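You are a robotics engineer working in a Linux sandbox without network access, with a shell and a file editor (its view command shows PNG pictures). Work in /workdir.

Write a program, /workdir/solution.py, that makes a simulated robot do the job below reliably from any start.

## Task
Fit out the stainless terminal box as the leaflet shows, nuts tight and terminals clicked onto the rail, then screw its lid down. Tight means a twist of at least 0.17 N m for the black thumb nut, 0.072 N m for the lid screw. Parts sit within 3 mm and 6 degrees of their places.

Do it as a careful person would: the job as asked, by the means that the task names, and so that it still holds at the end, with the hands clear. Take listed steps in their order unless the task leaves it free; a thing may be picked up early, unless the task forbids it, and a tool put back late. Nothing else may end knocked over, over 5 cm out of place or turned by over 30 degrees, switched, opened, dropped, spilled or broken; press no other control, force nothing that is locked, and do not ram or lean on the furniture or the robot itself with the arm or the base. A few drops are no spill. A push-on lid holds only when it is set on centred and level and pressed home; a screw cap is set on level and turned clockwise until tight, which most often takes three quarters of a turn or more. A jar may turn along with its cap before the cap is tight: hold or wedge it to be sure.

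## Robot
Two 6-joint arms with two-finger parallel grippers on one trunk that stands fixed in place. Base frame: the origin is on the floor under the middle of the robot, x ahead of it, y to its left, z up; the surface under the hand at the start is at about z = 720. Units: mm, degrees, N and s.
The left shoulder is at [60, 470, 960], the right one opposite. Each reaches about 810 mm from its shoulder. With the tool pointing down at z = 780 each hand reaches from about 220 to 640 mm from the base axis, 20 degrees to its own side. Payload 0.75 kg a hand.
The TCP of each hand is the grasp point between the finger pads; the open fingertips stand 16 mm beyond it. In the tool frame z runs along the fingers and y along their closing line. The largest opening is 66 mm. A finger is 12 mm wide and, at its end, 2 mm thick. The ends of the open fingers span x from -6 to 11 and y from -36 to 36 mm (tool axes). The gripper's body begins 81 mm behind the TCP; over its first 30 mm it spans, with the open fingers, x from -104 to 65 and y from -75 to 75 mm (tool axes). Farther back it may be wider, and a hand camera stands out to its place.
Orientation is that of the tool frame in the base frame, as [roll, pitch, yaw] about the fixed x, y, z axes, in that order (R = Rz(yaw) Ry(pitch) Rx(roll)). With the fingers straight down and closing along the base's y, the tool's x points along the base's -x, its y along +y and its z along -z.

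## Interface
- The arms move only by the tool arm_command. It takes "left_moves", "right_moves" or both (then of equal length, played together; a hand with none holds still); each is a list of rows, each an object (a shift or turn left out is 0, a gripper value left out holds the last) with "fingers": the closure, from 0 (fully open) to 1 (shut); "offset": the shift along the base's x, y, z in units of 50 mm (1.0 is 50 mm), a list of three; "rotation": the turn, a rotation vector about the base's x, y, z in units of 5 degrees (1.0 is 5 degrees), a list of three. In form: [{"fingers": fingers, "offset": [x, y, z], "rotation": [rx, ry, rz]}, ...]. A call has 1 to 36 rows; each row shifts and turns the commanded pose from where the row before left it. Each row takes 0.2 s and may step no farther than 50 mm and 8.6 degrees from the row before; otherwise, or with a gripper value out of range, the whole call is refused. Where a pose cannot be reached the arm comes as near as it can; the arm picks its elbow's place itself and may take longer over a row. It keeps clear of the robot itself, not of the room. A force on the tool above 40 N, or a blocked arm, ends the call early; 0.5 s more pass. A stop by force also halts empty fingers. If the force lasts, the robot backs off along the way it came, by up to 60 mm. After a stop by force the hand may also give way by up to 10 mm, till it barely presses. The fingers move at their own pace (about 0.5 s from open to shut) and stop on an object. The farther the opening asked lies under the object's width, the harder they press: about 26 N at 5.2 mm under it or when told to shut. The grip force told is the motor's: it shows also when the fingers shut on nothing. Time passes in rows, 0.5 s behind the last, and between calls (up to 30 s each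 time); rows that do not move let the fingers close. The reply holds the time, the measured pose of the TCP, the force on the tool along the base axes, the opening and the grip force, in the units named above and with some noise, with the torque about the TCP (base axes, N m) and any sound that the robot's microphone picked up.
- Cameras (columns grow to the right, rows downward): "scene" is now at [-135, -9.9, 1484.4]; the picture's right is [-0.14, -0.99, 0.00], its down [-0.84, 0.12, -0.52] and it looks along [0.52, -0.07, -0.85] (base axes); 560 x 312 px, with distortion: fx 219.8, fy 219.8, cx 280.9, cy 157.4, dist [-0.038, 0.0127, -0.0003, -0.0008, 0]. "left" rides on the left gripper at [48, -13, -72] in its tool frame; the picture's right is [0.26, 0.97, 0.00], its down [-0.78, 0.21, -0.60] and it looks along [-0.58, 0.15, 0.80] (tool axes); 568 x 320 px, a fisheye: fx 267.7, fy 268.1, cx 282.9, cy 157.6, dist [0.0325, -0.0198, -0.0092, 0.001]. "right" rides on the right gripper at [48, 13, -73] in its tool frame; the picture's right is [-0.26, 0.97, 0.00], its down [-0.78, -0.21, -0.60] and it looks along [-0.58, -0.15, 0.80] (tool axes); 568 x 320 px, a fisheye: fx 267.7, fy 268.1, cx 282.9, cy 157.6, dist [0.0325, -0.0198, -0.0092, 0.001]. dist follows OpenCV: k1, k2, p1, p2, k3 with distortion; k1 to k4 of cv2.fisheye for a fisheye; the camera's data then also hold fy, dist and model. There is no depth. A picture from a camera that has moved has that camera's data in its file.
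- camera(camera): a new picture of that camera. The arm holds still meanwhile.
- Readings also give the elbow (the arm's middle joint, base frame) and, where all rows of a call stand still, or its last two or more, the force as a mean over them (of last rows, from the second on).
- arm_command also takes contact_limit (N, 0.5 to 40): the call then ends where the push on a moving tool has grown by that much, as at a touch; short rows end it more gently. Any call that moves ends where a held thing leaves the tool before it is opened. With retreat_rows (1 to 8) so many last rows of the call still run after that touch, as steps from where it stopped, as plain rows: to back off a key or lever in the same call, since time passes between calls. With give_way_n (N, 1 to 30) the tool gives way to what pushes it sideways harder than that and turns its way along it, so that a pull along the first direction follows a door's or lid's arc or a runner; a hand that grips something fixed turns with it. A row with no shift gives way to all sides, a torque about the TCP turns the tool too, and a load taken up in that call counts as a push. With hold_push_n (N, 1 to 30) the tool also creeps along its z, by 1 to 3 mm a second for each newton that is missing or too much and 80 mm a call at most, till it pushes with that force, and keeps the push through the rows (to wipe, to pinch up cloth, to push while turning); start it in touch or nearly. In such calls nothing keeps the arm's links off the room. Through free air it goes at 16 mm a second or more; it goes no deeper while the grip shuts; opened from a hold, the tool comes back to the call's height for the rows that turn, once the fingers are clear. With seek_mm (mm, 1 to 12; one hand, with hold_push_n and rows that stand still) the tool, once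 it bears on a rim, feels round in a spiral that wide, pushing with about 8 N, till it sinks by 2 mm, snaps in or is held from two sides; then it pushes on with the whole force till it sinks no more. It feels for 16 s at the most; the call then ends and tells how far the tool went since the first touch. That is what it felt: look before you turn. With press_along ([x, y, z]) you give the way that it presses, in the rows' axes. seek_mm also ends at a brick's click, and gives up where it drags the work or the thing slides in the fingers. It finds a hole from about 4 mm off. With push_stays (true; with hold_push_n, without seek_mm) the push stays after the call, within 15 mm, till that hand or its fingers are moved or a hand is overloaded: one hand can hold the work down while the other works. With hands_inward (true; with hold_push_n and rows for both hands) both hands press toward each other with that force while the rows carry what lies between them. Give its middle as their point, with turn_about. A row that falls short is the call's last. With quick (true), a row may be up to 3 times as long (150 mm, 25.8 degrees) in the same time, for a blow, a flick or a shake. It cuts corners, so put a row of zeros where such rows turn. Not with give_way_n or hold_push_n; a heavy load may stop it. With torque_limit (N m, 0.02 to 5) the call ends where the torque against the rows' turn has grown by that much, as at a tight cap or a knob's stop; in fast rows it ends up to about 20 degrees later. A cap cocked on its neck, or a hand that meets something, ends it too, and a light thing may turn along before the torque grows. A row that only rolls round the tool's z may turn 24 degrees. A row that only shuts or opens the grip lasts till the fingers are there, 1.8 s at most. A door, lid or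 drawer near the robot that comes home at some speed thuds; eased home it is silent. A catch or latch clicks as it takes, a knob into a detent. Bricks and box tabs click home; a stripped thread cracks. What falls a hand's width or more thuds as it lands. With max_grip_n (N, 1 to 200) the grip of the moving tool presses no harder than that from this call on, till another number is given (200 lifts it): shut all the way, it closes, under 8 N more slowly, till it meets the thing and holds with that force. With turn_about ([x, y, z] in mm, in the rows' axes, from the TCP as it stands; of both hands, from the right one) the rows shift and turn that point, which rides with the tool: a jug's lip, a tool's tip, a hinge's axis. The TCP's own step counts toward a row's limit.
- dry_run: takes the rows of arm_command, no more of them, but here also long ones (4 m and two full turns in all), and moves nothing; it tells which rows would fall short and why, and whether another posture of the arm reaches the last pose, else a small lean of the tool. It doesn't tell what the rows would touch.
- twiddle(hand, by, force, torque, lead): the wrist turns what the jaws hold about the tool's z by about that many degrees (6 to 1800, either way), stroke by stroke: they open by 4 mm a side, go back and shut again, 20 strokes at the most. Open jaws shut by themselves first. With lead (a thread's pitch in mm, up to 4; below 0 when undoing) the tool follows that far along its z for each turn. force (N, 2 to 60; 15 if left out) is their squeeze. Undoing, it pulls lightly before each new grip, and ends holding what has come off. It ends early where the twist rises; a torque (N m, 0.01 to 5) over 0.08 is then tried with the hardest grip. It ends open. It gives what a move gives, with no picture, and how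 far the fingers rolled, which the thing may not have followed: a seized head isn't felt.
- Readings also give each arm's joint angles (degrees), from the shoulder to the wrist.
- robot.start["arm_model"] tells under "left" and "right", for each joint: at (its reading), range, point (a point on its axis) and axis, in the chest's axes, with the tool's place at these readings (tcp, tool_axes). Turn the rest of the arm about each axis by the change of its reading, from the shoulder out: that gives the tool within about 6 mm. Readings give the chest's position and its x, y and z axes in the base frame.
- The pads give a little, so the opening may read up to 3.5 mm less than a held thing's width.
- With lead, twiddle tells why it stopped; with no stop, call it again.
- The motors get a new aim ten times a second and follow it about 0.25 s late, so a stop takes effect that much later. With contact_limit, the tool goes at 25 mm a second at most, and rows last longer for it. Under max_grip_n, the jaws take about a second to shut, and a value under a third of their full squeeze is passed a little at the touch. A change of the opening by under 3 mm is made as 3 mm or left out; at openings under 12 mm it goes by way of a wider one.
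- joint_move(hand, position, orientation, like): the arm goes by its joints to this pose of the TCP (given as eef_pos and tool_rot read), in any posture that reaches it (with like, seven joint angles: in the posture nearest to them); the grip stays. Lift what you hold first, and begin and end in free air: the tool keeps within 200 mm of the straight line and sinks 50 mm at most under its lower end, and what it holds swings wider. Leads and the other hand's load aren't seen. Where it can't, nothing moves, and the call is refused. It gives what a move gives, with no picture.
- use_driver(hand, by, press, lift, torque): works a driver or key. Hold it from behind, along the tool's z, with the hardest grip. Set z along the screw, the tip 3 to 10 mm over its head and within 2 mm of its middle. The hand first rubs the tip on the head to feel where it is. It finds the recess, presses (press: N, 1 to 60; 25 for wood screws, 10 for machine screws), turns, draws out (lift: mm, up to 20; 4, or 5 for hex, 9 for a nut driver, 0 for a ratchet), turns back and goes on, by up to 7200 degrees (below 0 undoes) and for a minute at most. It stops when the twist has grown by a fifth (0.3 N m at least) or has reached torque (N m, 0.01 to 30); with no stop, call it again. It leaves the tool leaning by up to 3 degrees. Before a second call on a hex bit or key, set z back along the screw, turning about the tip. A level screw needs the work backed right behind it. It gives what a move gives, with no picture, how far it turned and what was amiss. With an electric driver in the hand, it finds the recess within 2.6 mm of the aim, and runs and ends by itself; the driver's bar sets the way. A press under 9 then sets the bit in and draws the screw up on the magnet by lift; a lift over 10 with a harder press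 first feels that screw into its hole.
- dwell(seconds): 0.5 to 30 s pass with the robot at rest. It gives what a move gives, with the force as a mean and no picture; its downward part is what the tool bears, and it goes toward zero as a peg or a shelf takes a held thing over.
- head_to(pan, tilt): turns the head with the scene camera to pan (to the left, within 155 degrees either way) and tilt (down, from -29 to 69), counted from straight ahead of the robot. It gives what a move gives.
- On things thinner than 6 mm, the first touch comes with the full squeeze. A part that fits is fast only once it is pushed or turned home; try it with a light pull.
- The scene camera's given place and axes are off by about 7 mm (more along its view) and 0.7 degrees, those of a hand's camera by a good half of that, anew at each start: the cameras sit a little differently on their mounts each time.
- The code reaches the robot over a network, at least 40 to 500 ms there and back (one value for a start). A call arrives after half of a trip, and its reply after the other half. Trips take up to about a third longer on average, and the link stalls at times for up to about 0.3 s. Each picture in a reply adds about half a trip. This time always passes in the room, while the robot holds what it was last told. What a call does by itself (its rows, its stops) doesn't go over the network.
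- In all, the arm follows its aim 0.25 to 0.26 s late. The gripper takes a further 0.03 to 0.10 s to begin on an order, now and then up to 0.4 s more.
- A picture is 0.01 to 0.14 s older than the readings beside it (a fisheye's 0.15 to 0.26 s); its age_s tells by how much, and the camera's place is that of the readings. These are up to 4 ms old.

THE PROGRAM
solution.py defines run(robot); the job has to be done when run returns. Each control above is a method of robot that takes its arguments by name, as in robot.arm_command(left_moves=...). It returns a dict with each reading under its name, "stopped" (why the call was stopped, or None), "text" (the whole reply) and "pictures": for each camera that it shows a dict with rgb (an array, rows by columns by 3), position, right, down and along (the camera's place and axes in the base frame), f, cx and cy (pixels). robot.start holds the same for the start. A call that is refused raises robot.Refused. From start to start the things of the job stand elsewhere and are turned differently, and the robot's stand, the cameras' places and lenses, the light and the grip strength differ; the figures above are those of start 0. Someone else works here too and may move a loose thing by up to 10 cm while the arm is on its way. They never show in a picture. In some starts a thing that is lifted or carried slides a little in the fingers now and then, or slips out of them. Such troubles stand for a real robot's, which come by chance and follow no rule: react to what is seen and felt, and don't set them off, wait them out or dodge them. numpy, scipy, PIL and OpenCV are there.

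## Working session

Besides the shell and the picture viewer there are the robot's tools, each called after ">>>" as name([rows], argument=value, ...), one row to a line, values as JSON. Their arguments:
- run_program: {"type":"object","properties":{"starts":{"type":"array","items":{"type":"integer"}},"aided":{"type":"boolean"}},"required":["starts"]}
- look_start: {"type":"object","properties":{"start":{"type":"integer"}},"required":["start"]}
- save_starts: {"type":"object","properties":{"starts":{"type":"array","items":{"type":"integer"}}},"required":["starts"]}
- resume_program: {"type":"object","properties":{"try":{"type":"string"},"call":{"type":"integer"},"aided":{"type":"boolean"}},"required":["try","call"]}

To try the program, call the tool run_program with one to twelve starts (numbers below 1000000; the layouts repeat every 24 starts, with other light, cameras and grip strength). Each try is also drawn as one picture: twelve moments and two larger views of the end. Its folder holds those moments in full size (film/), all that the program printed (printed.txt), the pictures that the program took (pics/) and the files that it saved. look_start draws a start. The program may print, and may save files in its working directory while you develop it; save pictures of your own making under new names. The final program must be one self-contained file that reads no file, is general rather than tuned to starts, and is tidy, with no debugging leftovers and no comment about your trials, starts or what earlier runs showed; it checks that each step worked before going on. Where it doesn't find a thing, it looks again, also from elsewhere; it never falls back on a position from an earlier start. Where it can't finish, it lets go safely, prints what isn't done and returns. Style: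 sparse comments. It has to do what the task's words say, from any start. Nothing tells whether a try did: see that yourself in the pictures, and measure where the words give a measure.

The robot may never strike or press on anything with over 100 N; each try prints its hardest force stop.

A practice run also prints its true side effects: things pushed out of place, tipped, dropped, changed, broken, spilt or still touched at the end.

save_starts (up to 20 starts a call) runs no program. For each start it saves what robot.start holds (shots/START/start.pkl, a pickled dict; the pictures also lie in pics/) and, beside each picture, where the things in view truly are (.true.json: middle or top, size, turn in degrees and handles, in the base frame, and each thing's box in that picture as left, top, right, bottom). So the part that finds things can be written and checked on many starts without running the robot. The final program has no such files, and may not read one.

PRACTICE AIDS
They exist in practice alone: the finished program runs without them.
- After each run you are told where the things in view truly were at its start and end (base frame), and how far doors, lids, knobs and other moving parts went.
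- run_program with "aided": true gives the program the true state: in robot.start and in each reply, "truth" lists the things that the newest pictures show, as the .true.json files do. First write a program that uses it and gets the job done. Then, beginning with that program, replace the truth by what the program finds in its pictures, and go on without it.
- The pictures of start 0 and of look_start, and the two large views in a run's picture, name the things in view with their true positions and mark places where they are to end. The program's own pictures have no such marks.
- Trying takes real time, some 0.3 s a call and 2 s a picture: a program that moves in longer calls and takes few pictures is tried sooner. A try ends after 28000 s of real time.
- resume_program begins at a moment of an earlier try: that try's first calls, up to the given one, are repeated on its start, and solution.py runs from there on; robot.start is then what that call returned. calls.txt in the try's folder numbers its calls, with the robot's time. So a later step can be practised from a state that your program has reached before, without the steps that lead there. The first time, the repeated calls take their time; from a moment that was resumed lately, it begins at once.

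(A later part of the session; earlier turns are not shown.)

```bash
cd /workdir && ls && wc -l src/*.py harness.py exp.py && cat src/a_geom.py src/b_kin.py src/c_parts.py
```

```text
__pycache__
a_geom.py
ba.py
ba0.pkl
ba1.pkl
ba2.pkl
build.sh
c1.py
cal1.py
cal2.py
data.py
dev.py
ed.py
exp.py
f0.py
f1.py
f2.py
f3.py
fing.pkl
g1.py
g2.py
g3.py
harness.py
id1.py
id2.py
id3.py
id4.py
job.py
k1.py
kin0.py
leaf.pkl
mont.py
ov.py
p1.py
p2.py
p3.py
pics
r1.py
r2.py
r3.py
runs
s1.py
s1b.py
s2.py
shapes0.py
shots
solution.py
src
start0
t1.py
t2.py
t3.py
t4.py
t5.py
t6.py
t7.py
t8.py
t9.py
v
xlib.py
  182 src/a_geom.py
   71 src/b_kin.py
  124 src/c_parts.py
  114 src/d_belief.py
  221 src/e_arm.py
  319 src/f_see.py
  174 src/g_scene.py
  216 src/h_plan.py
  208 src/i_hand.py
   81 src/j_job.py
   96 harness.py
   32 exp.py
 1838 total
from functools import cached_property, lru_cache

import cv2
import numpy as np
from scipy import ndimage
from scipy.spatial import ConvexHull
from scipy.spatial.transform import Rotation

TABLE = 720.0
EX, EY, EZ = np.eye(3)


# ---------------------------------------------------------------- poses

def unit(v):
    v = np.asarray(v, float)
    return v / np.maximum(np.linalg.norm(v, axis=-1, keepdims=True), 1e-12)


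def turn(v):
    """Rotation matrix of a rotation vector in degrees."""
    return cv2.Rodrigues(np.radians(np.asarray(v, float)))[0]


def turn_of(R):
    return Rotation.from_matrix(R).as_rotvec(degrees=True)


def pose(p=(0, 0, 0), R=None):
    T = np.eye(4)
    T[:3, 3] = p
    if R is not None:
        T[:3, :3] = R
    return T


def shift(x=0.0, y=0.0, z=0.0):
    return pose((x, y, z))


def spin(x=0.0, y=0.0, z=0.0):
    return pose(R=turn((x, y, z)))


def inv(T):
    return pose(-T[:3, :3].T @ T[:3, 3], T[:3, :3].T)


def apply(T, P):
    return np.asarray(P, float) @ T[:3, :3].T + T[:3, 3]


def nudge(T, d):
    """Shift by d[:3] and turn by d[3:] about the pose's own origin, in base axes."""
    return pose(T[:3, 3] + d[:3], turn(d[3:]) @ T[:3, :3])


def gap(A, B):
    """The nudge that takes B to A."""
    return np.r_[A[:3, 3] - B[:3, 3], turn_of(A[:3, :3] @ B[:3, :3].T)]


def heading(v):
    return np.degrees(np.arctan2(v[1], v[0]))


def wrap(a, period=360.0):
    return (a + period / 2) % period - period / 2


# ---------------------------------------------------------------- solids

class Solid:
    """A convex body with its sharp edges; round ones also know their axis."""

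    def __init__(self, points, edges=()):
        self.points = np.asarray(points, float)
        self.edges = np.asarray(edges, int).reshape(-1, 2)
        self.barrel = None
        planes = ConvexHull(self.points).equations
        self.planes = planes[np.unique(planes.round(4) + 0.0, axis=0, return_index=True)[1]]


def arrange(points, axes):
    return np.asarray(points, float)[..., [axes.index(a) for a in "xyz"]]


def prism(outline, lo, hi, axes="xyz"):
    n = len(outline)
    points = [(u, v, w) for w in (lo, hi) for u, v in outline]
    edges = [e for i in range(n) for e in ((i, (i + 1) % n), (n + i, n + (i + 1) % n), (i, n + i))]
    return Solid(arrange(points, axes), edges)


def block(x0, x1, y0, y1, z0, z1):
    return prism([(x0, y0), (x1, y0), (x1, y1), (x0, y1)], z0, z1)


def circle(u, v, r, n=16):
    a = (np.arange(n) + 0.5) * 2 * np.pi / n
    r = r * (1 + 3.3 / n ** 2)
    return np.c_[u + r * np.cos(a), v + r * np.sin(a)]


def cylinder(u, v, r, lo, hi, axes="xyz", n=16):
    s = prism(circle(u, v, r, n), lo, hi, axes)
    s.edges = s.edges[np.abs(s.edges[:, 0] - s.edges[:, 1]) != n]
    s.barrel = (arrange((u, v, lo), axes), arrange((u, v, hi), axes), r)
    return s


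def decal(outline, w, axes="xyz"):
    return arrange([(u, v, w) for u, v in outline], axes)


def rect(u0, u1, v0, v1):
    return [(u0, v0), (u1, v0), (u1, v1), (u0, v1)]


class Model:
    """A rigid part: convex solids, flat marks on them, and points along all its edges."""

    def __init__(self, solids, marks=(), step=2.0):
        self.solids = solids
        self.planes = np.concatenate([s.planes for s in solids])
        self.first = np.cumsum([0] + [len(s.planes) for s in solids[:-1]])
        self.corners = np.concatenate([s.points for s in solids])
        self.middle = (self.corners.min(0) + self.corners.max(0)) / 2
        self.radius = np.linalg.norm(self.corners - self.middle, axis=1).max()
        lines = [(s.points[a], s.points[b], True) for s in solids for a, b in s.edges]
        lines += [(p[i - 1], p[i], False) for p in marks for i in range(len(p))]
        ends = np.array([l[:2] for l in lines]).reshape(-1, 2, 3)
        count = np.maximum(1, np.linalg.norm(ends[:, 1] - ends[:, 0], axis=1) // step).astype(int)
        line = np.repeat(np.arange(len(lines)), count)
        frac = np.concatenate([(np.arange(c) + 0.5) / c for c in count] + [[]])
        along = ends[line, 1] - ends[line, 0]
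        P, T = ends[line, 0] + along * frac[:, None], unit(along)
        keep = ~np.array([l[2] for l in lines], bool)[line] | self.creased(P, T)
        self.P, self.T = P[keep], T[keep]

    def depth(self, P):
        """Signed distance to the surface, negative inside (a lower bound outside)."""
        d = P @ self.planes[:, :3].T + self.planes[:, 3]
        return np.maximum.reduceat(d, self.first, axis=1).min(1)

    def creased(self, P, T):
        u = unit(np.cross(T, (0.31, 0.57, 0.76)))
        v = np.cross(T, u)
        inside = sum((self.depth(P + 0.05 * (np.cos(a) * u + np.sin(a) * v)) < 0).astype(int)
                     for a in np.arange(24) * np.pi / 12)
        return (inside != 12) & (inside != 24)

    def entry(self, eye, rays):
        """How far along each ray the part begins (inf: missed)."""
        out = np.full(len(rays), np.inf)
        to = self.middle - eye
        near = np.linalg.norm(np.cross(unit(rays), to), axis=1) < self.radius
        if near.any():
            slope = rays[near] @ self.planes[:, :3].T
            slope[np.abs(slope) < 1e-9] = 1e-9
            t = -(self.planes[:, :3] @ eye + self.planes[:, 3]) / slope
            t_in = np.maximum.reduceat(np.where(slope < 0, t, 0), self.first, axis=1)
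            t_out = np.minimum.reduceat(np.where(slope > 0, t, np.inf), self.first, axis=1)
            out[near] = np.where(t_in < t_out - 1e-4, t_in, np.inf).min(1)
        return out

    def limbs(self, eye):
        """Points on the outlines of the round solids, as seen from eye."""
        P, T = [np.zeros((0, 3))], [np.zeros((0, 3))]
        for s in self.solids:
            if s.barrel:
                a, b, r = s.barrel
                axis = unit(b - a)
                e = eye - a - axis * ((eye - a) @ axis)
                c = r / max(np.linalg.norm(e), 1e-6)
                if c < 0.5:
                    n = int(min(12, max(1, np.linalg.norm(b - a) // 1.5)))
                    for side in (-1, 1):
                        out = c * unit(e) + side * np.sqrt(1 - c * c) * np.cross(axis, unit(e))
                        P.append(a + r * out + np.outer((np.arange(n) + 0.5) / n, b - a))
                        T.append(np.tile(axis, (n, 1)))
        return np.concatenate(P), np.concatenate(T)


# ---------------------------------------------------------------- arm kinematics, in the shoulder's frame

UPPER_ARM, FOREARM, HAND = np.array([59.55, 0.0, 300.0]), 300.0, 199.8
CRANK = np.degrees(np.arctan2(UPPER_ARM[0], UPPER_ARM[2]))
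JOINT_AXES = (2, 1, 1, 2, 1, 2)
JOINT_LOW = np.array([-110, -60, CRANK + 14, -125, 16, -166])
JOINT_HIGH = np.array([110, 67, 150, 125, 119, 166])


def rotations(axis, degrees):
    a = np.radians(degrees)
    R = np.zeros(np.shape(a) + (3, 3))
    i, j = (axis + 1) % 3, (axis + 2) % 3
    R[..., axis, axis] = 1
    R[..., i, i] = R[..., j, j] = np.cos(a)
    R[..., j, i] = np.sin(a)
    R[..., i, j] = -R[..., j, i]
    return R


def chain(q):
    """Tool pose, joint axes and points on them, for any stack of joint angles."""
    R, p = np.eye(3), np.zeros(q.shape[:-1] + (3,))
    axes, points = [], []
    for j, link in enumerate((0 * EZ, UPPER_ARM, FOREARM * EZ, 0 * EZ, 0 * EZ, HAND * EZ)):
        R = R @ rotations(JOINT_AXES[j], q[..., j])
        axes.append(R[..., JOINT_AXES[j]])
        points.append(p)
        p = p + R @ link
    T = np.zeros(q.shape[:-1] + (4, 4))
    T[..., :3, :3], T[..., :3, 3], T[..., 3, 3] = R, p, 1
    return T, np.stack(axes, -2), np.stack(points, -2)


def forward(q):
    return chain(q)[0]


def backward(T):
    """Joint angles, elbow up, for any stack of tool poses; the elbow's is nan out of reach."""
    R = T[..., :3, :3]
    w = T[..., :3, 3] - HAND * R[..., 2]
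    r, a = np.hypot(w[..., 0], w[..., 1]), np.linalg.norm(UPPER_ARM)
    c = (r ** 2 + w[..., 2] ** 2 - a ** 2 - FOREARM ** 2) / (2 * a * FOREARM)
    bend = np.arccos(np.clip(c, -1, 1))
    waist = np.degrees(np.arctan2(w[..., 1], w[..., 0]))
    shoulder = np.degrees(np.arctan2(r, w[..., 2]) - np.arctan2(FOREARM * np.sin(bend), a + FOREARM * np.cos(bend))) - CRANK
    elbow = np.degrees(bend) + CRANK
    M = np.swapaxes(rotations(2, waist) @ rotations(1, shoulder + elbow), -1, -2) @ R
    wrist = np.degrees([np.arctan2(M[..., 1, 2], M[..., 0, 2]), np.arccos(np.clip(M[..., 2, 2], -1, 1)),
                        np.arctan2(M[..., 2, 1], -M[..., 2, 0])])
    return np.stack([waist, shoulder, np.where(c <= 1, elbow, np.nan), *wrist], -1)


def joint_jacobian(q):
    """Nudge of the tool per degree of each joint."""
    T, axes, points = chain(q)
    return np.r_[np.radians(np.cross(axes, T[:3, 3] - points)).T, axes.T]


def within_range(q, slack=0.0):
    return ((q > JOINT_LOW - slack) & (q < JOINT_HIGH + slack)).all(-1)


def refine(q, T, sigma):
    """Rounded joint readings made finer by a reading of the tool's pose."""
    w = 1 / np.repeat(sigma, 3)
    A = np.r_[joint_jacobian(q) * w[:, None], np.eye(6) / 0.04]
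    return q + np.linalg.lstsq(A, np.r_[gap(T, forward(q)) * w, np.zeros(6)], rcond=None)[0]


# ---------------------------------------------------------------- the parts, each in its own frame

SIGNS = (-1, 1)
HALF_TURN = [np.eye(4), spin(z=180)]
ANY_TURN = [spin(z=a) for a in range(0, 360, 15)]


class Grasp:
    """A tool pose in a part's frame; a square one meets two parallel faces, a final one will do for fitting."""

    def __init__(self, tool, width, cost, final, square):
        self.tool, self.width, self.cost, self.final, self.square = tool, width, cost, final, square
        self.opening = min(65, width + 11)


def grip(point, axis, width, cost=0.0, depths=(0,), final=True, leans=range(0, 360, 10), down=None):
    """Grasps that shut along one axis of a part, the tips at or past a point, with any lean about that axis."""
    y = np.asarray(axis, float)
    z = (-EZ if abs(y[2]) < 0.5 else -EX) if down is None else down
    return [Grasp(pose(point + along * d, np.c_[np.cross(side * y, along), side * y, along]) @ inv(pose(TIP)),
                  width, cost + 0.25 * (max(depths) - d), final, down is None)
            for along in (turn(y * lean) @ z for lean in leans) for side in SIGNS for d in depths]


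class Kind:
    def __init__(self, name, model, rests=((0, 0, 0),), twins=HALF_TURN[:1], grips=(), mass=0.01, spot=None, margin=0):
        self.name, self.model, self.twins, self.mass, self.spot, self.margin = name, model, twins, mass, spot, margin
        self.rests = [self.resting(turn(r)) for r in rests]
        self.grasps = sum(grips, [])

    def resting(self, R):
        middle = R @ self.model.middle
        return pose((-middle[0], -middle[1], -(self.model.corners @ R[2]).min()), R)

    def nearest_rest(self, T):
        """The pose into which the part settles on the table from about T."""
        up = max(((rest @ twin)[2, :3] for rest in self.rests for twin in self.twins), key=lambda u: u @ T[2, :3])
        tilt = np.cross(T[:3, :3] @ up, EZ)
        R = turn(unit(tilt) * np.degrees(np.arccos(min(1, up @ T[2, :3])))) @ T[:3, :3]
        return shift(*apply(T, self.model.middle)[:2], TABLE) @ self.resting(R)


TIP = np.array([3.85, 0.0, 15.3])
BENCH = (-520, 600, -265, 290)
STUDS = [(-78, 0), (78, 0)]
LID_HOLES = [(-108, 63), (108, -63), (108, 63), (-108, -63)]
NOTCHES = (-45, 45)
BOX_TOP, POST_TOP, STUD_TOP, NOTCH_FLOOR = 73.5, 9.0, 30.0, 39.4
PLATE_TOP, RAIL_FLOOR, RAIL_TOP, LID_TOP = 12.0, 13.5, 27.0, 75.0
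ROW = ["green", "grey", "grey", "grey", "blue", "blue", "red", "green", "white"]
ROW_PITCH = 13.0


def box_model():
    solids = [block(-120, 120, -75, 75, 0, 2), block(-120, 120, 73.5, 75, 0, BOX_TOP),
              block(-120, 120, -75, -73.5, 0, NOTCH_FLOOR), block(-30, 30, -75, -73.5, NOTCH_FLOOR, BOX_TOP)]
    for a in SIGNS:
        solids += [block(a * 120, a * 118.5, -75, 75, 0, BOX_TOP), block(a * 60, a * 120, -75, -73.5, NOTCH_FLOOR, BOX_TOP),
                   cylinder(a * 78, 0, 3, POST_TOP, STUD_TOP, n=8), cylinder(a * 78, 0, 4.8, 2, POST_TOP, n=8)]
        for b in SIGNS:
            solids += [block(a * 99.3, a * 116.7, b * 54.3, b * 71.7, 60, BOX_TOP),
                       block(a * 121, a * 132.5, b * 45.4, b * 87.5, 0, 13.2), block(a * 90.4, a * 121, b * 76, b * 87.5, 0, 13.2)]
    return Model(solids, [decal(circle(x, y, 2.5, 12), BOX_TOP) for x, y in LID_HOLES], 3)


def rail_model():
    solids = [block(-92, 92, -11.6, 11.6, 0, 1.5), block(-62, -59, -17.2, 17.2, 15, 34)]
    for a in SIGNS:
        solids += [block(-92, 92, a * 11.6, a * 13.1, 0, 13.5), block(-92, 92, a * 11.6, a * 17.5, 13.5, 15)]
    return Model(solids, [decal(circle(x, y, 3.5), 1.5) for x, y in STUDS], 3)


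def leaflet_model():
    up, back = np.array([0.53, 0.848]), np.array([2.0, 0.0])
    cuts = np.linspace(0, 297, 9)
    return Model([prism([a * up, b * up, b * up + back, a * up + back], -210, 210, "xzy") for a, b in zip(cuts, cuts[1:])], step=12)


BOX = Kind("box", box_model())
LEAFLET = Kind("leaflet", leaflet_model(), margin=10)
STRIP = Kind("screw strip", Model([block(-72, 72, -12, 12, 0, 12.5), Solid(block(-92, 92, -11, 11, 0, 7).points)], step=4))
STAND = Kind("driver stand", Model([block(-16, 16, -16, 16, 6, 78), block(-25, 25, -17, 17, 0, 6), Solid(cylinder(0, 0, 5, 78, 108, n=8).points),
                                    Solid(cylinder(0, 0, 17, 108, 228, n=8).points)], step=4), margin=5)
PLATE = Kind(
    "mounting plate",
    Model([block(-94, 94, -50, 50, 0, 3), block(-35, 35, 33.7, 45.9, 3, 20)],
          [decal(circle(x, y, 3.5), 3) for x, y in STUDS] + [decal(rect(-58.8, 58.8, -40, -28), 3)], 3),
    grips=[grip((x, 39.8, 9), EY, 12, abs(x) / 10, leans=range(-45, 50, 5)) for x in (-20, 0, 20)],
    mass=0.15, spot=((0, -34, 3), 0))
RAIL = Kind(
    "rail", rail_model(),
    grips=[grip((x, 0, 8), EY, 35, abs(x) / 10, leans=range(-50, 55, 5)) for x in (-20, 0, 20)]
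    + [grip((-60.5, 0, 18), EX, 3, 4, final=False, leans=range(-50, 55, 5))],
    mass=0.06, spot=((-60.5, 0, 29), 2))
LID = Kind(
    "lid",
    Model([block(-124, 124, -79, 79, 0, 10.5), block(-23, 23, -7.5, 7.5, 16, 35.6)],
          [decal(circle(x, y, 2.7), 10.5) for x, y in LID_HOLES] + [decal(rect(a * 35, a * 95.5, -52.2, 52.2), 10.5) for a in SIGNS], 4),
    twins=HALF_TURN, mass=0.3,
    grips=[grip((0, 0, 21), EY, 15, leans=range(-50, 55, 5)), grip((0, 0, 22), EX, 46, 1, leans=range(-50, 55, 5))])
TERMINAL = Kind(
    "terminal",
    Model([prism([(-24, 5), (24, 5), (24, 25), (16, 33), (-16, 33), (-24, 25)], -6, 6, "yzx")]
          + [block(-6, 6, a * 24, a * 18.1, 0, 5) for a in SIGNS], step=1.5),
    rests=[(0, 90, 0), (0, 0, 0), (0, 180, 0), (90, 0, 0)], twins=HALF_TURN,
    grips=[grip((0, 0, 14), EY, 48, depths=(0, 2.5)),
           grip((0, 0, 19), EZ, 28, 1, (2.5,), False), grip((0, 0, 19), EX, 12, 1, (3,), False, range(0, 360, 30))])
NUT = Kind(
    "thumb nut", Model([cylinder(0, 0, 12, 16, 28, n=24), cylinder(0, 0, 7, 0, 16)], [decal(circle(0, 0, 3.2), 28)], 1.5),
    rests=[(0, 0, 0), (0, 90, 0), (0, 180, 0)], twins=ANY_TURN,
    grips=[grip((0, 0, 22), EY, 24, depths=(3,))])
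ENTRY = Kind(
    "cable entry",
    Model([block(-19, 19, -9, 0, 0, 23.6), block(-14.5, 14.5, 0, 4, 0, 33.6), block(-19, 19, 4, 13, 0, 33.6),
           cylinder(0, 12, 8, -14, -9, "xzy", n=12)], step=1.5),
    rests=[(0, 0, 0), (-90, 0, 0), (0, 90, 0), (0, 180, 0)],
    grips=[grip((0, -0.5, 14), EY, 27, depths=(2,)),
           grip((0, 6, 16), EX, 38, 1, (2,), False)])
SCREW = Kind(
    "lid screw", Model([cylinder(0, 0, 4, 0, 4, n=12), cylinder(0, 0, 2, -17.5, 0, n=8)], step=1),
    rests=[(0, 83.5, 0)], twins=ANY_TURN, mass=0.002,
    grips=[grip((0, 0, 2), EY, 8, depths=(-1, 0.5, 2), leans=range(0, 360, 5))])
```

```bash
cd /workdir && cat src/d_belief.py src/e_arm.py
```

```text
# ---------------------------------------------------------------- where things are, and how surely

def lever(r):
    """Carries a nudge over to a point that lies r farther on the same body."""
    A = np.eye(6)
    A[:3, 3:] = np.radians(np.cross(np.eye(3), r)).T
    return A


def both(R):
    return np.kron(np.eye(2), R)


def spread(*sigma):
    """Covariance of a nudge from (shift, turn) or from all six deviations."""
    return np.diag(np.repeat(sigma, 6 // len(sigma)).astype(float) ** 2)


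class Belief:
    """A Kalman filter over the errors of all frames: arms, cameras and parts."""

    def __init__(self):
        self.P, self.frames = np.zeros((0, 0)), []

    def add(self, frame):
        self.frames.append(frame)
        self.P = np.pad(self.P, (0, 6))
        return slice(len(self.P) - 6, len(self.P))

    def observe(self, H, information, z):
        PH = self.P @ H.T
        gain = PH @ np.linalg.solve(np.eye(6) + information @ H @ PH, information)
        self.P -= gain @ PH.T
        self.P = (self.P + self.P.T) / 2
        step = gain @ z
        for frame in self.frames:
            frame.correct(step[frame.slot])


class Frame:
    """A pose in its parent's frame; its error is a nudge in the parent's axes."""

    def __init__(self, belief, parent=None, local=np.eye(4), doubt=spread(0, 0)):
        self.belief, self.slot = belief, belief.add(self)
        self.reset(parent, local, doubt)

    def reset(self, parent, local, doubt):
        self.parent, self.local = parent, local
        P = self.belief.P
        P[self.slot] = P[:, self.slot] = 0
        P[self.slot, self.slot] = doubt

    def loosen(self, doubt):
        self.belief.P[self.slot, self.slot] += doubt

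    def correct(self, step):
        self.local = nudge(self.local, step)

    def freedom(self):
        return np.eye(6)

    def pose(self):
        return self.local if self.parent is None else self.parent.pose() @ self.local

    def jacobian(self):
        if self.parent is None:
            return np.zeros((6, len(self.belief.P)))
        T = self.parent.pose()
        J = lever(T[:3, :3] @ self.local[:3, 3]) @ self.parent.jacobian()
        J[:, self.slot] += both(T[:3, :3]) @ self.freedom()
        return J

    def against(self, other):
        """Jacobian of this frame's nudge relative to another frame, in base axes."""
        return self.jacobian() - lever(self.pose()[:3, 3] - other.pose()[:3, 3]) @ other.jacobian()

    def within(self, other):
        return inv(other.pose()) @ self.pose()

    def attach(self, parent, doubt):
        A = both(parent.pose()[:3, :3]).T @ self.against(parent)
        P = self.belief.P
        rows = A @ P
        self.parent, self.local = parent, self.within(parent)
        P[self.slot], P[:, self.slot] = rows, rows.T
        P[self.slot, self.slot] = rows @ A.T + doubt

    def pin(self, local, *sigma):
        """Takes in that the frame has this local pose, so exactly along each axis."""
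        H = np.zeros((6, len(self.belief.P)))
        H[:, self.slot] = np.eye(6)
        self.belief.observe(H, np.linalg.inv(spread(*sigma)), gap(local, self.local))


class Thing(Frame):
    """A part; it has no parent while its place is unknown."""

    def __init__(self, belief, kind, colour):
        super().__init__(belief)
        self.kind, self.model, self.colour = kind, kind.model, colour
        self.fitted = False
        self.shades, self.votes = [], 0.0

    def __str__(self):
        return f"{self.colour} terminal" if self.kind is TERMINAL else self.kind.name

    def middle(self):
        return apply(self.pose(), self.model.middle)

    def forget(self):
        self.reset(None, np.eye(4), spread(0, 0))
        self.fitted, self.votes = False, 0.0


# ---------------------------------------------------------------- one arm

class Trouble(Exception):
    """A step did not go as it should."""


def finger_solids():
    tip = [(-1.2, 0, 15.3), (8.9, 0, 15.3), (8.9, 1, 15.3), (-1.2, 1, 15.3)]
    waist = [(-17.2, 4.3, -30), (17.7, 4.3, -30), (17.7, 22, -30), (-12, 22, -30)]
    root = [(-24.5, 7, -55), (-22, 30, -56), (21, 8, -75), (23, 29, -78), (-22, 9.5, -76), (-22, 30, -76)]
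    knuckle = [(17.5 + 9 * np.cos(a), y, -48.7 + 9 * np.sin(a)) for a in np.radians([-60, -20, 20, 60, 100]) for y in (4.5, 30)]
    flank = 0.45 * np.array(tip[2]) + 0.55 * np.array(waist[2])
    return [(np.array(tip + waist + [flank]), [(0, 1), (0, 4), (2, 8)]), (np.array(waist + root + knuckle), [])]


@lru_cache(maxsize=8)
def finger_model(width):
    return Model([Solid((P + (0, width / 2, 0)) * (1, side, 1), edges) for P, edges in finger_solids() for side in SIGNS], step=1)


def camera_pose(picture):
    u, _, v = np.linalg.svd(np.c_[picture["right"], picture["down"], picture["along"]])
    return pose(picture["position"], u @ v)


class Joints(Frame):
    """The chain of joints; its errors are the offsets of their readings."""

    def __init__(self, belief, base):
        super().__init__(belief, base, doubt=spread(1.5, 0.6, 0.6, 3, 2.5, 3))
        self.q, self.offset = np.zeros(6), np.zeros(6)

    def set(self, q):
        self.q, self.local = q, forward(q + self.offset)

    def correct(self, step):
        self.offset = self.offset + step
        self.set(self.q)

    def freedom(self):
        return joint_jacobian(self.q + self.offset)


class Arm:
    """Drives soft joints with friction: a joint stays put until its aim has left a band round it."""

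    SAG = np.array([0, 0.14, 0.13, 0.7, 0.43, 0])
    BAND = np.array([0.2, 0.65, 0.42, 0.15, 0.14, 0.3])
    STIFFNESS = np.array([0.5, 2.2, 2.4, 0.35, 0.65, 0.2])
    SLACK = spread(0.3, 0.07)

    def __init__(self, robot, belief, world, side):
        self.robot, self.side = robot, side
        start, left = robot.start, side == "left"
        model = start["arm_model"][side]
        chest = np.array(start["chest position"])
        self.shoulder = chest + model["point"][1]
        self.signs = np.array([-1, 1, 1, -1, 1, -1]) if left else np.ones(6)
        self.home = np.array([35 if left else -35, -25, 105, 0, 85, 0.0])
        picture = start["pictures"][side]
        self.nominal_mount = inv(pose(chest + model["tcp"], np.transpose(model["tool_axes"]))) @ camera_pose(picture)
        self.base = Frame(belief, world, pose(self.shoulder), spread(2.5, 0.35))
        self.joints = Joints(belief, self.base)
        self.tool = Frame(belief, self.joints, doubt=self.SLACK)
        self.camera = Frame(belief, self.tool, self.nominal_mount, spread(2.7, 0.45))
        self.held, self.grasp, self.load, self.holding_width, self.sightings = None, None, 0.0, 0.0, 0
        self.lag = np.c_[np.zeros(6), self.BAND]
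        self.lag_doubt = np.array([np.diag([0.15, 0.3 * b]) ** 2 for b in self.BAND])
        self.read(start)
        self.aim = self.q + self.sag(self.q)
        self.opening, self.anchored = 66.0, False

    @property
    def q(self):
        return self.joints.q

    def pose(self):
        return self.tool.pose()

    def poses(self, q):
        return self.base.pose() @ forward(q + self.joints.offset) @ self.tool.local

    def solve(self, T):
        return backward(inv(self.base.pose()) @ T @ inv(self.tool.local)) - self.joints.offset

    def read(self, reply):
        side = self.side
        R = Rotation.from_euler("xyz", reply[side + "_tool_rot"], degrees=True).as_matrix()
        q = np.delete(reply[side + "_joint angles"], 2) * self.signs
        self.moved(refine(q, pose(reply[side + "_eef_pos"] - self.shoulder, R), (0.04, 0.03)))
        self.reply, self.width = reply, reply[side + "_gripper_width"]

    def moved(self, q):
        """The part of the tool's error that no offset explains changes with the posture."""
        keep = np.exp(-np.abs(q - self.q).max() / 40)
        P, slot = self.tool.belief.P, self.tool.slot
        P[slot] *= keep
        P[:, slot] *= keep
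        self.tool.loosen((1 - keep ** 2) * self.SLACK)
        self.tool.local = nudge(np.eye(4), keep * gap(self.tool.local, np.eye(4)))
        self.joints.set(q)

    def picture(self):
        picture = self.robot.camera(camera=self.side)["pictures"][self.side]
        self.moved(refine(self.q, shift(*-self.shoulder) @ camera_pose(picture) @ inv(self.nominal_mount), (0.04, 0.01)))
        return picture

    def torques(self, q, force, point):
        """Joint torques (N m) with which the tool puts out a force at a point of its own frame."""
        T, axes, points = chain(q)
        return np.cross(axes, apply(T, point) - points) @ force / 1000

    def sag(self, q):
        T, axes, points = chain(q)
        masses = [(1, 0.8, 0.3 * points[1] + 0.7 * points[2]), (2, 0.74, 0.45 * points[2] + 0.55 * points[3]),
                  (4, 0.3, apply(T, (0, 0, -150))), (5, 0.6, apply(T, (-24, 0, -100)))]
        weight = sum(m * np.cross(axes, c - points)[:, 2] * (np.arange(6) <= j) for j, m, c in masses) * 9.81e-3
        return self.SAG * weight + self.lag[:, 0] + self.torques(q, 9.81 * self.load * EZ, TIP) / self.STIFFNESS

    def closure(self):
        return float(np.clip(1 - self.opening / 66, 0, 1))

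    def rows(self, aims):
        rows, last = [], self.aim
        for aim in aims:
            for n in range(1, 60):
                T = forward(np.linspace(last, aim, n + 1))
                steps = np.array([gap(b, a) for a, b in zip(T, T[1:])])
                if (np.linalg.norm(steps.reshape(-1, 2, 3), axis=2) < (49, 8.4)).all():
                    break
            rows += [{"offset": (d[:3] / 50).tolist(), "rotation": (d[3:] / 5).tolist(), "fingers": self.closure()} for d in steps]
            last = aim
        return rows

    def send(self, aims, **options):
        aims = np.array(aims)
        if not np.isfinite(aims).all():
            raise Trouble("a pose is out of reach")
        aims[:, 2] = np.maximum(aims[:, 2], CRANK + 6)
        rows = self.rows(aims)
        for i in range(0, len(rows), 36):
            reply = self.robot.arm_command(**{self.side + "_moves": rows[i:i + 36]}, **options)
            self.read(reply)
            if reply["stopped"] or "now the measured one" in reply["text"]:
                self.aim, self.anchored = self.q, False
                raise Trouble(reply["stopped"] or "the arm fell short")
        self.aim = aims[-1]

    def follow(self, path, rest=0, push=None, learn=True, **options):
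        """Leads the joints along a path; push is a force to put out all the way."""
        start = last = self.q
        aims, way = [], np.zeros(6)
        for q in path:
            way = np.sign(q - last) * (np.abs(q - last) > 0.03)
            extra = np.zeros(6) if push is None else self.torques(q, push, TIP) / self.STIFFNESS
            aims.append(q + self.sag(q) + extra + np.where(way, way, np.clip(extra / self.BAND, -1, 1)) * self.lag[:, 1])
            last = q
        self.send(aims + aims[-1:] * rest, **options)
        self.lag_doubt[:, 0, 0] += min(0.25, 0.03 + 0.005 * np.abs(self.q - start).max()) ** 2
        if learn and push is None:
            self.learn(way * (way * (self.q - start) > 0.04), way)

    def learn(self, went, way):
        """Sag and friction of each joint, from how far it came to rest behind its aim."""
        behind = self.aim - self.q - self.sag(self.q)
        for j in range(6):
            h = np.array([1.0, way[j] or np.sign(behind[j])])
            miss = behind[j] - h[1] * self.lag[j, 1]
            if went[j] or miss * h[1] > 0:
                P = self.lag_doubt[j]
                gain = P @ h / (h @ P @ h + 0.09 ** 2)
                self.lag[j] += gain * np.clip(miss, -1.5, 1.5)
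                self.lag_doubt[j] = P - np.outer(gain, h @ P) + np.diag([0, 0.01 ** 2])
        self.lag[:, 1] = np.clip(self.lag[:, 1], 0.4 * self.BAND, 2 * self.BAND)

    def anchor(self):
        """In free air, makes the robot's commanded pose the one that is reckoned with here."""
        aim = self.q + self.sag(self.q)
        T = forward(aim)
        try:
            self.read(self.robot.joint_move(hand=self.side, position=(T[:3, 3] + self.shoulder).tolist(),
                                            orientation=Rotation.from_matrix(T[:3, :3]).as_euler("xyz", degrees=True).tolist()))
        except self.robot.Refused:
            return
        self.aim, self.anchored = aim, True

    def straight(self, T, step=14.0):
        """Joint path along a straight line, eased at both ends."""
        here = self.pose()
        d = gap(T, here)
        n = int(max(np.linalg.norm(d[:3]) / step, np.linalg.norm(d[3:]) / 6)) + 1
        n += n > 1
        return self.solve(np.array([nudge(here, d * f) for f in (1 - np.cos(np.arange(1, n + 1) * np.pi / n)) / 2]))

    def line(self, T, step=14.0, **options):
        self.follow(self.straight(T, step), **options)

    def settle(self, T, across=0.5, height=1.5, angle=1.0, point=TIP, tries=5):
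        """Corrects the pose by the readings; the wrist alone does it where it can, as it steps finest."""
        weight = 1 / np.array([across, across, height, *np.broadcast_to(angle, 3)])
        for attempt in range(tries + 1):
            here = self.pose()
            miss = gap(T @ pose(point), here @ pose(point)) * weight
            if np.abs(miss).max() < 1 or attempt == tries:
                return np.abs(miss).max() < 1
            J = lever(here[:3, :3] @ point) @ both(self.base.pose()[:3, :3]) @ self.joints.freedom() * weight[:, None]
            choices = []
            for free in ([3, 4, 5], [0, 3, 4, 5], [1, 3, 4, 5], [1, 2, 3, 4, 5], list(range(6))):
                A, step = J[:, free], np.zeros(6)
                step[free] = np.linalg.solve(A.T @ A + 0.05 * np.eye(len(free)), A.T @ miss)
                choices.append((np.sum((miss - J @ step) ** 2) + np.sum((0.07 * A) ** 2), step))
            self.follow([self.q + min(choices, key=lambda c: c[0])[1]])

    def jaws(self, opening, **options):
        self.opening = opening
        self.send([self.aim], **options)

    def heard(self, sound):
        return sound in self.reply["text"].lower()
```

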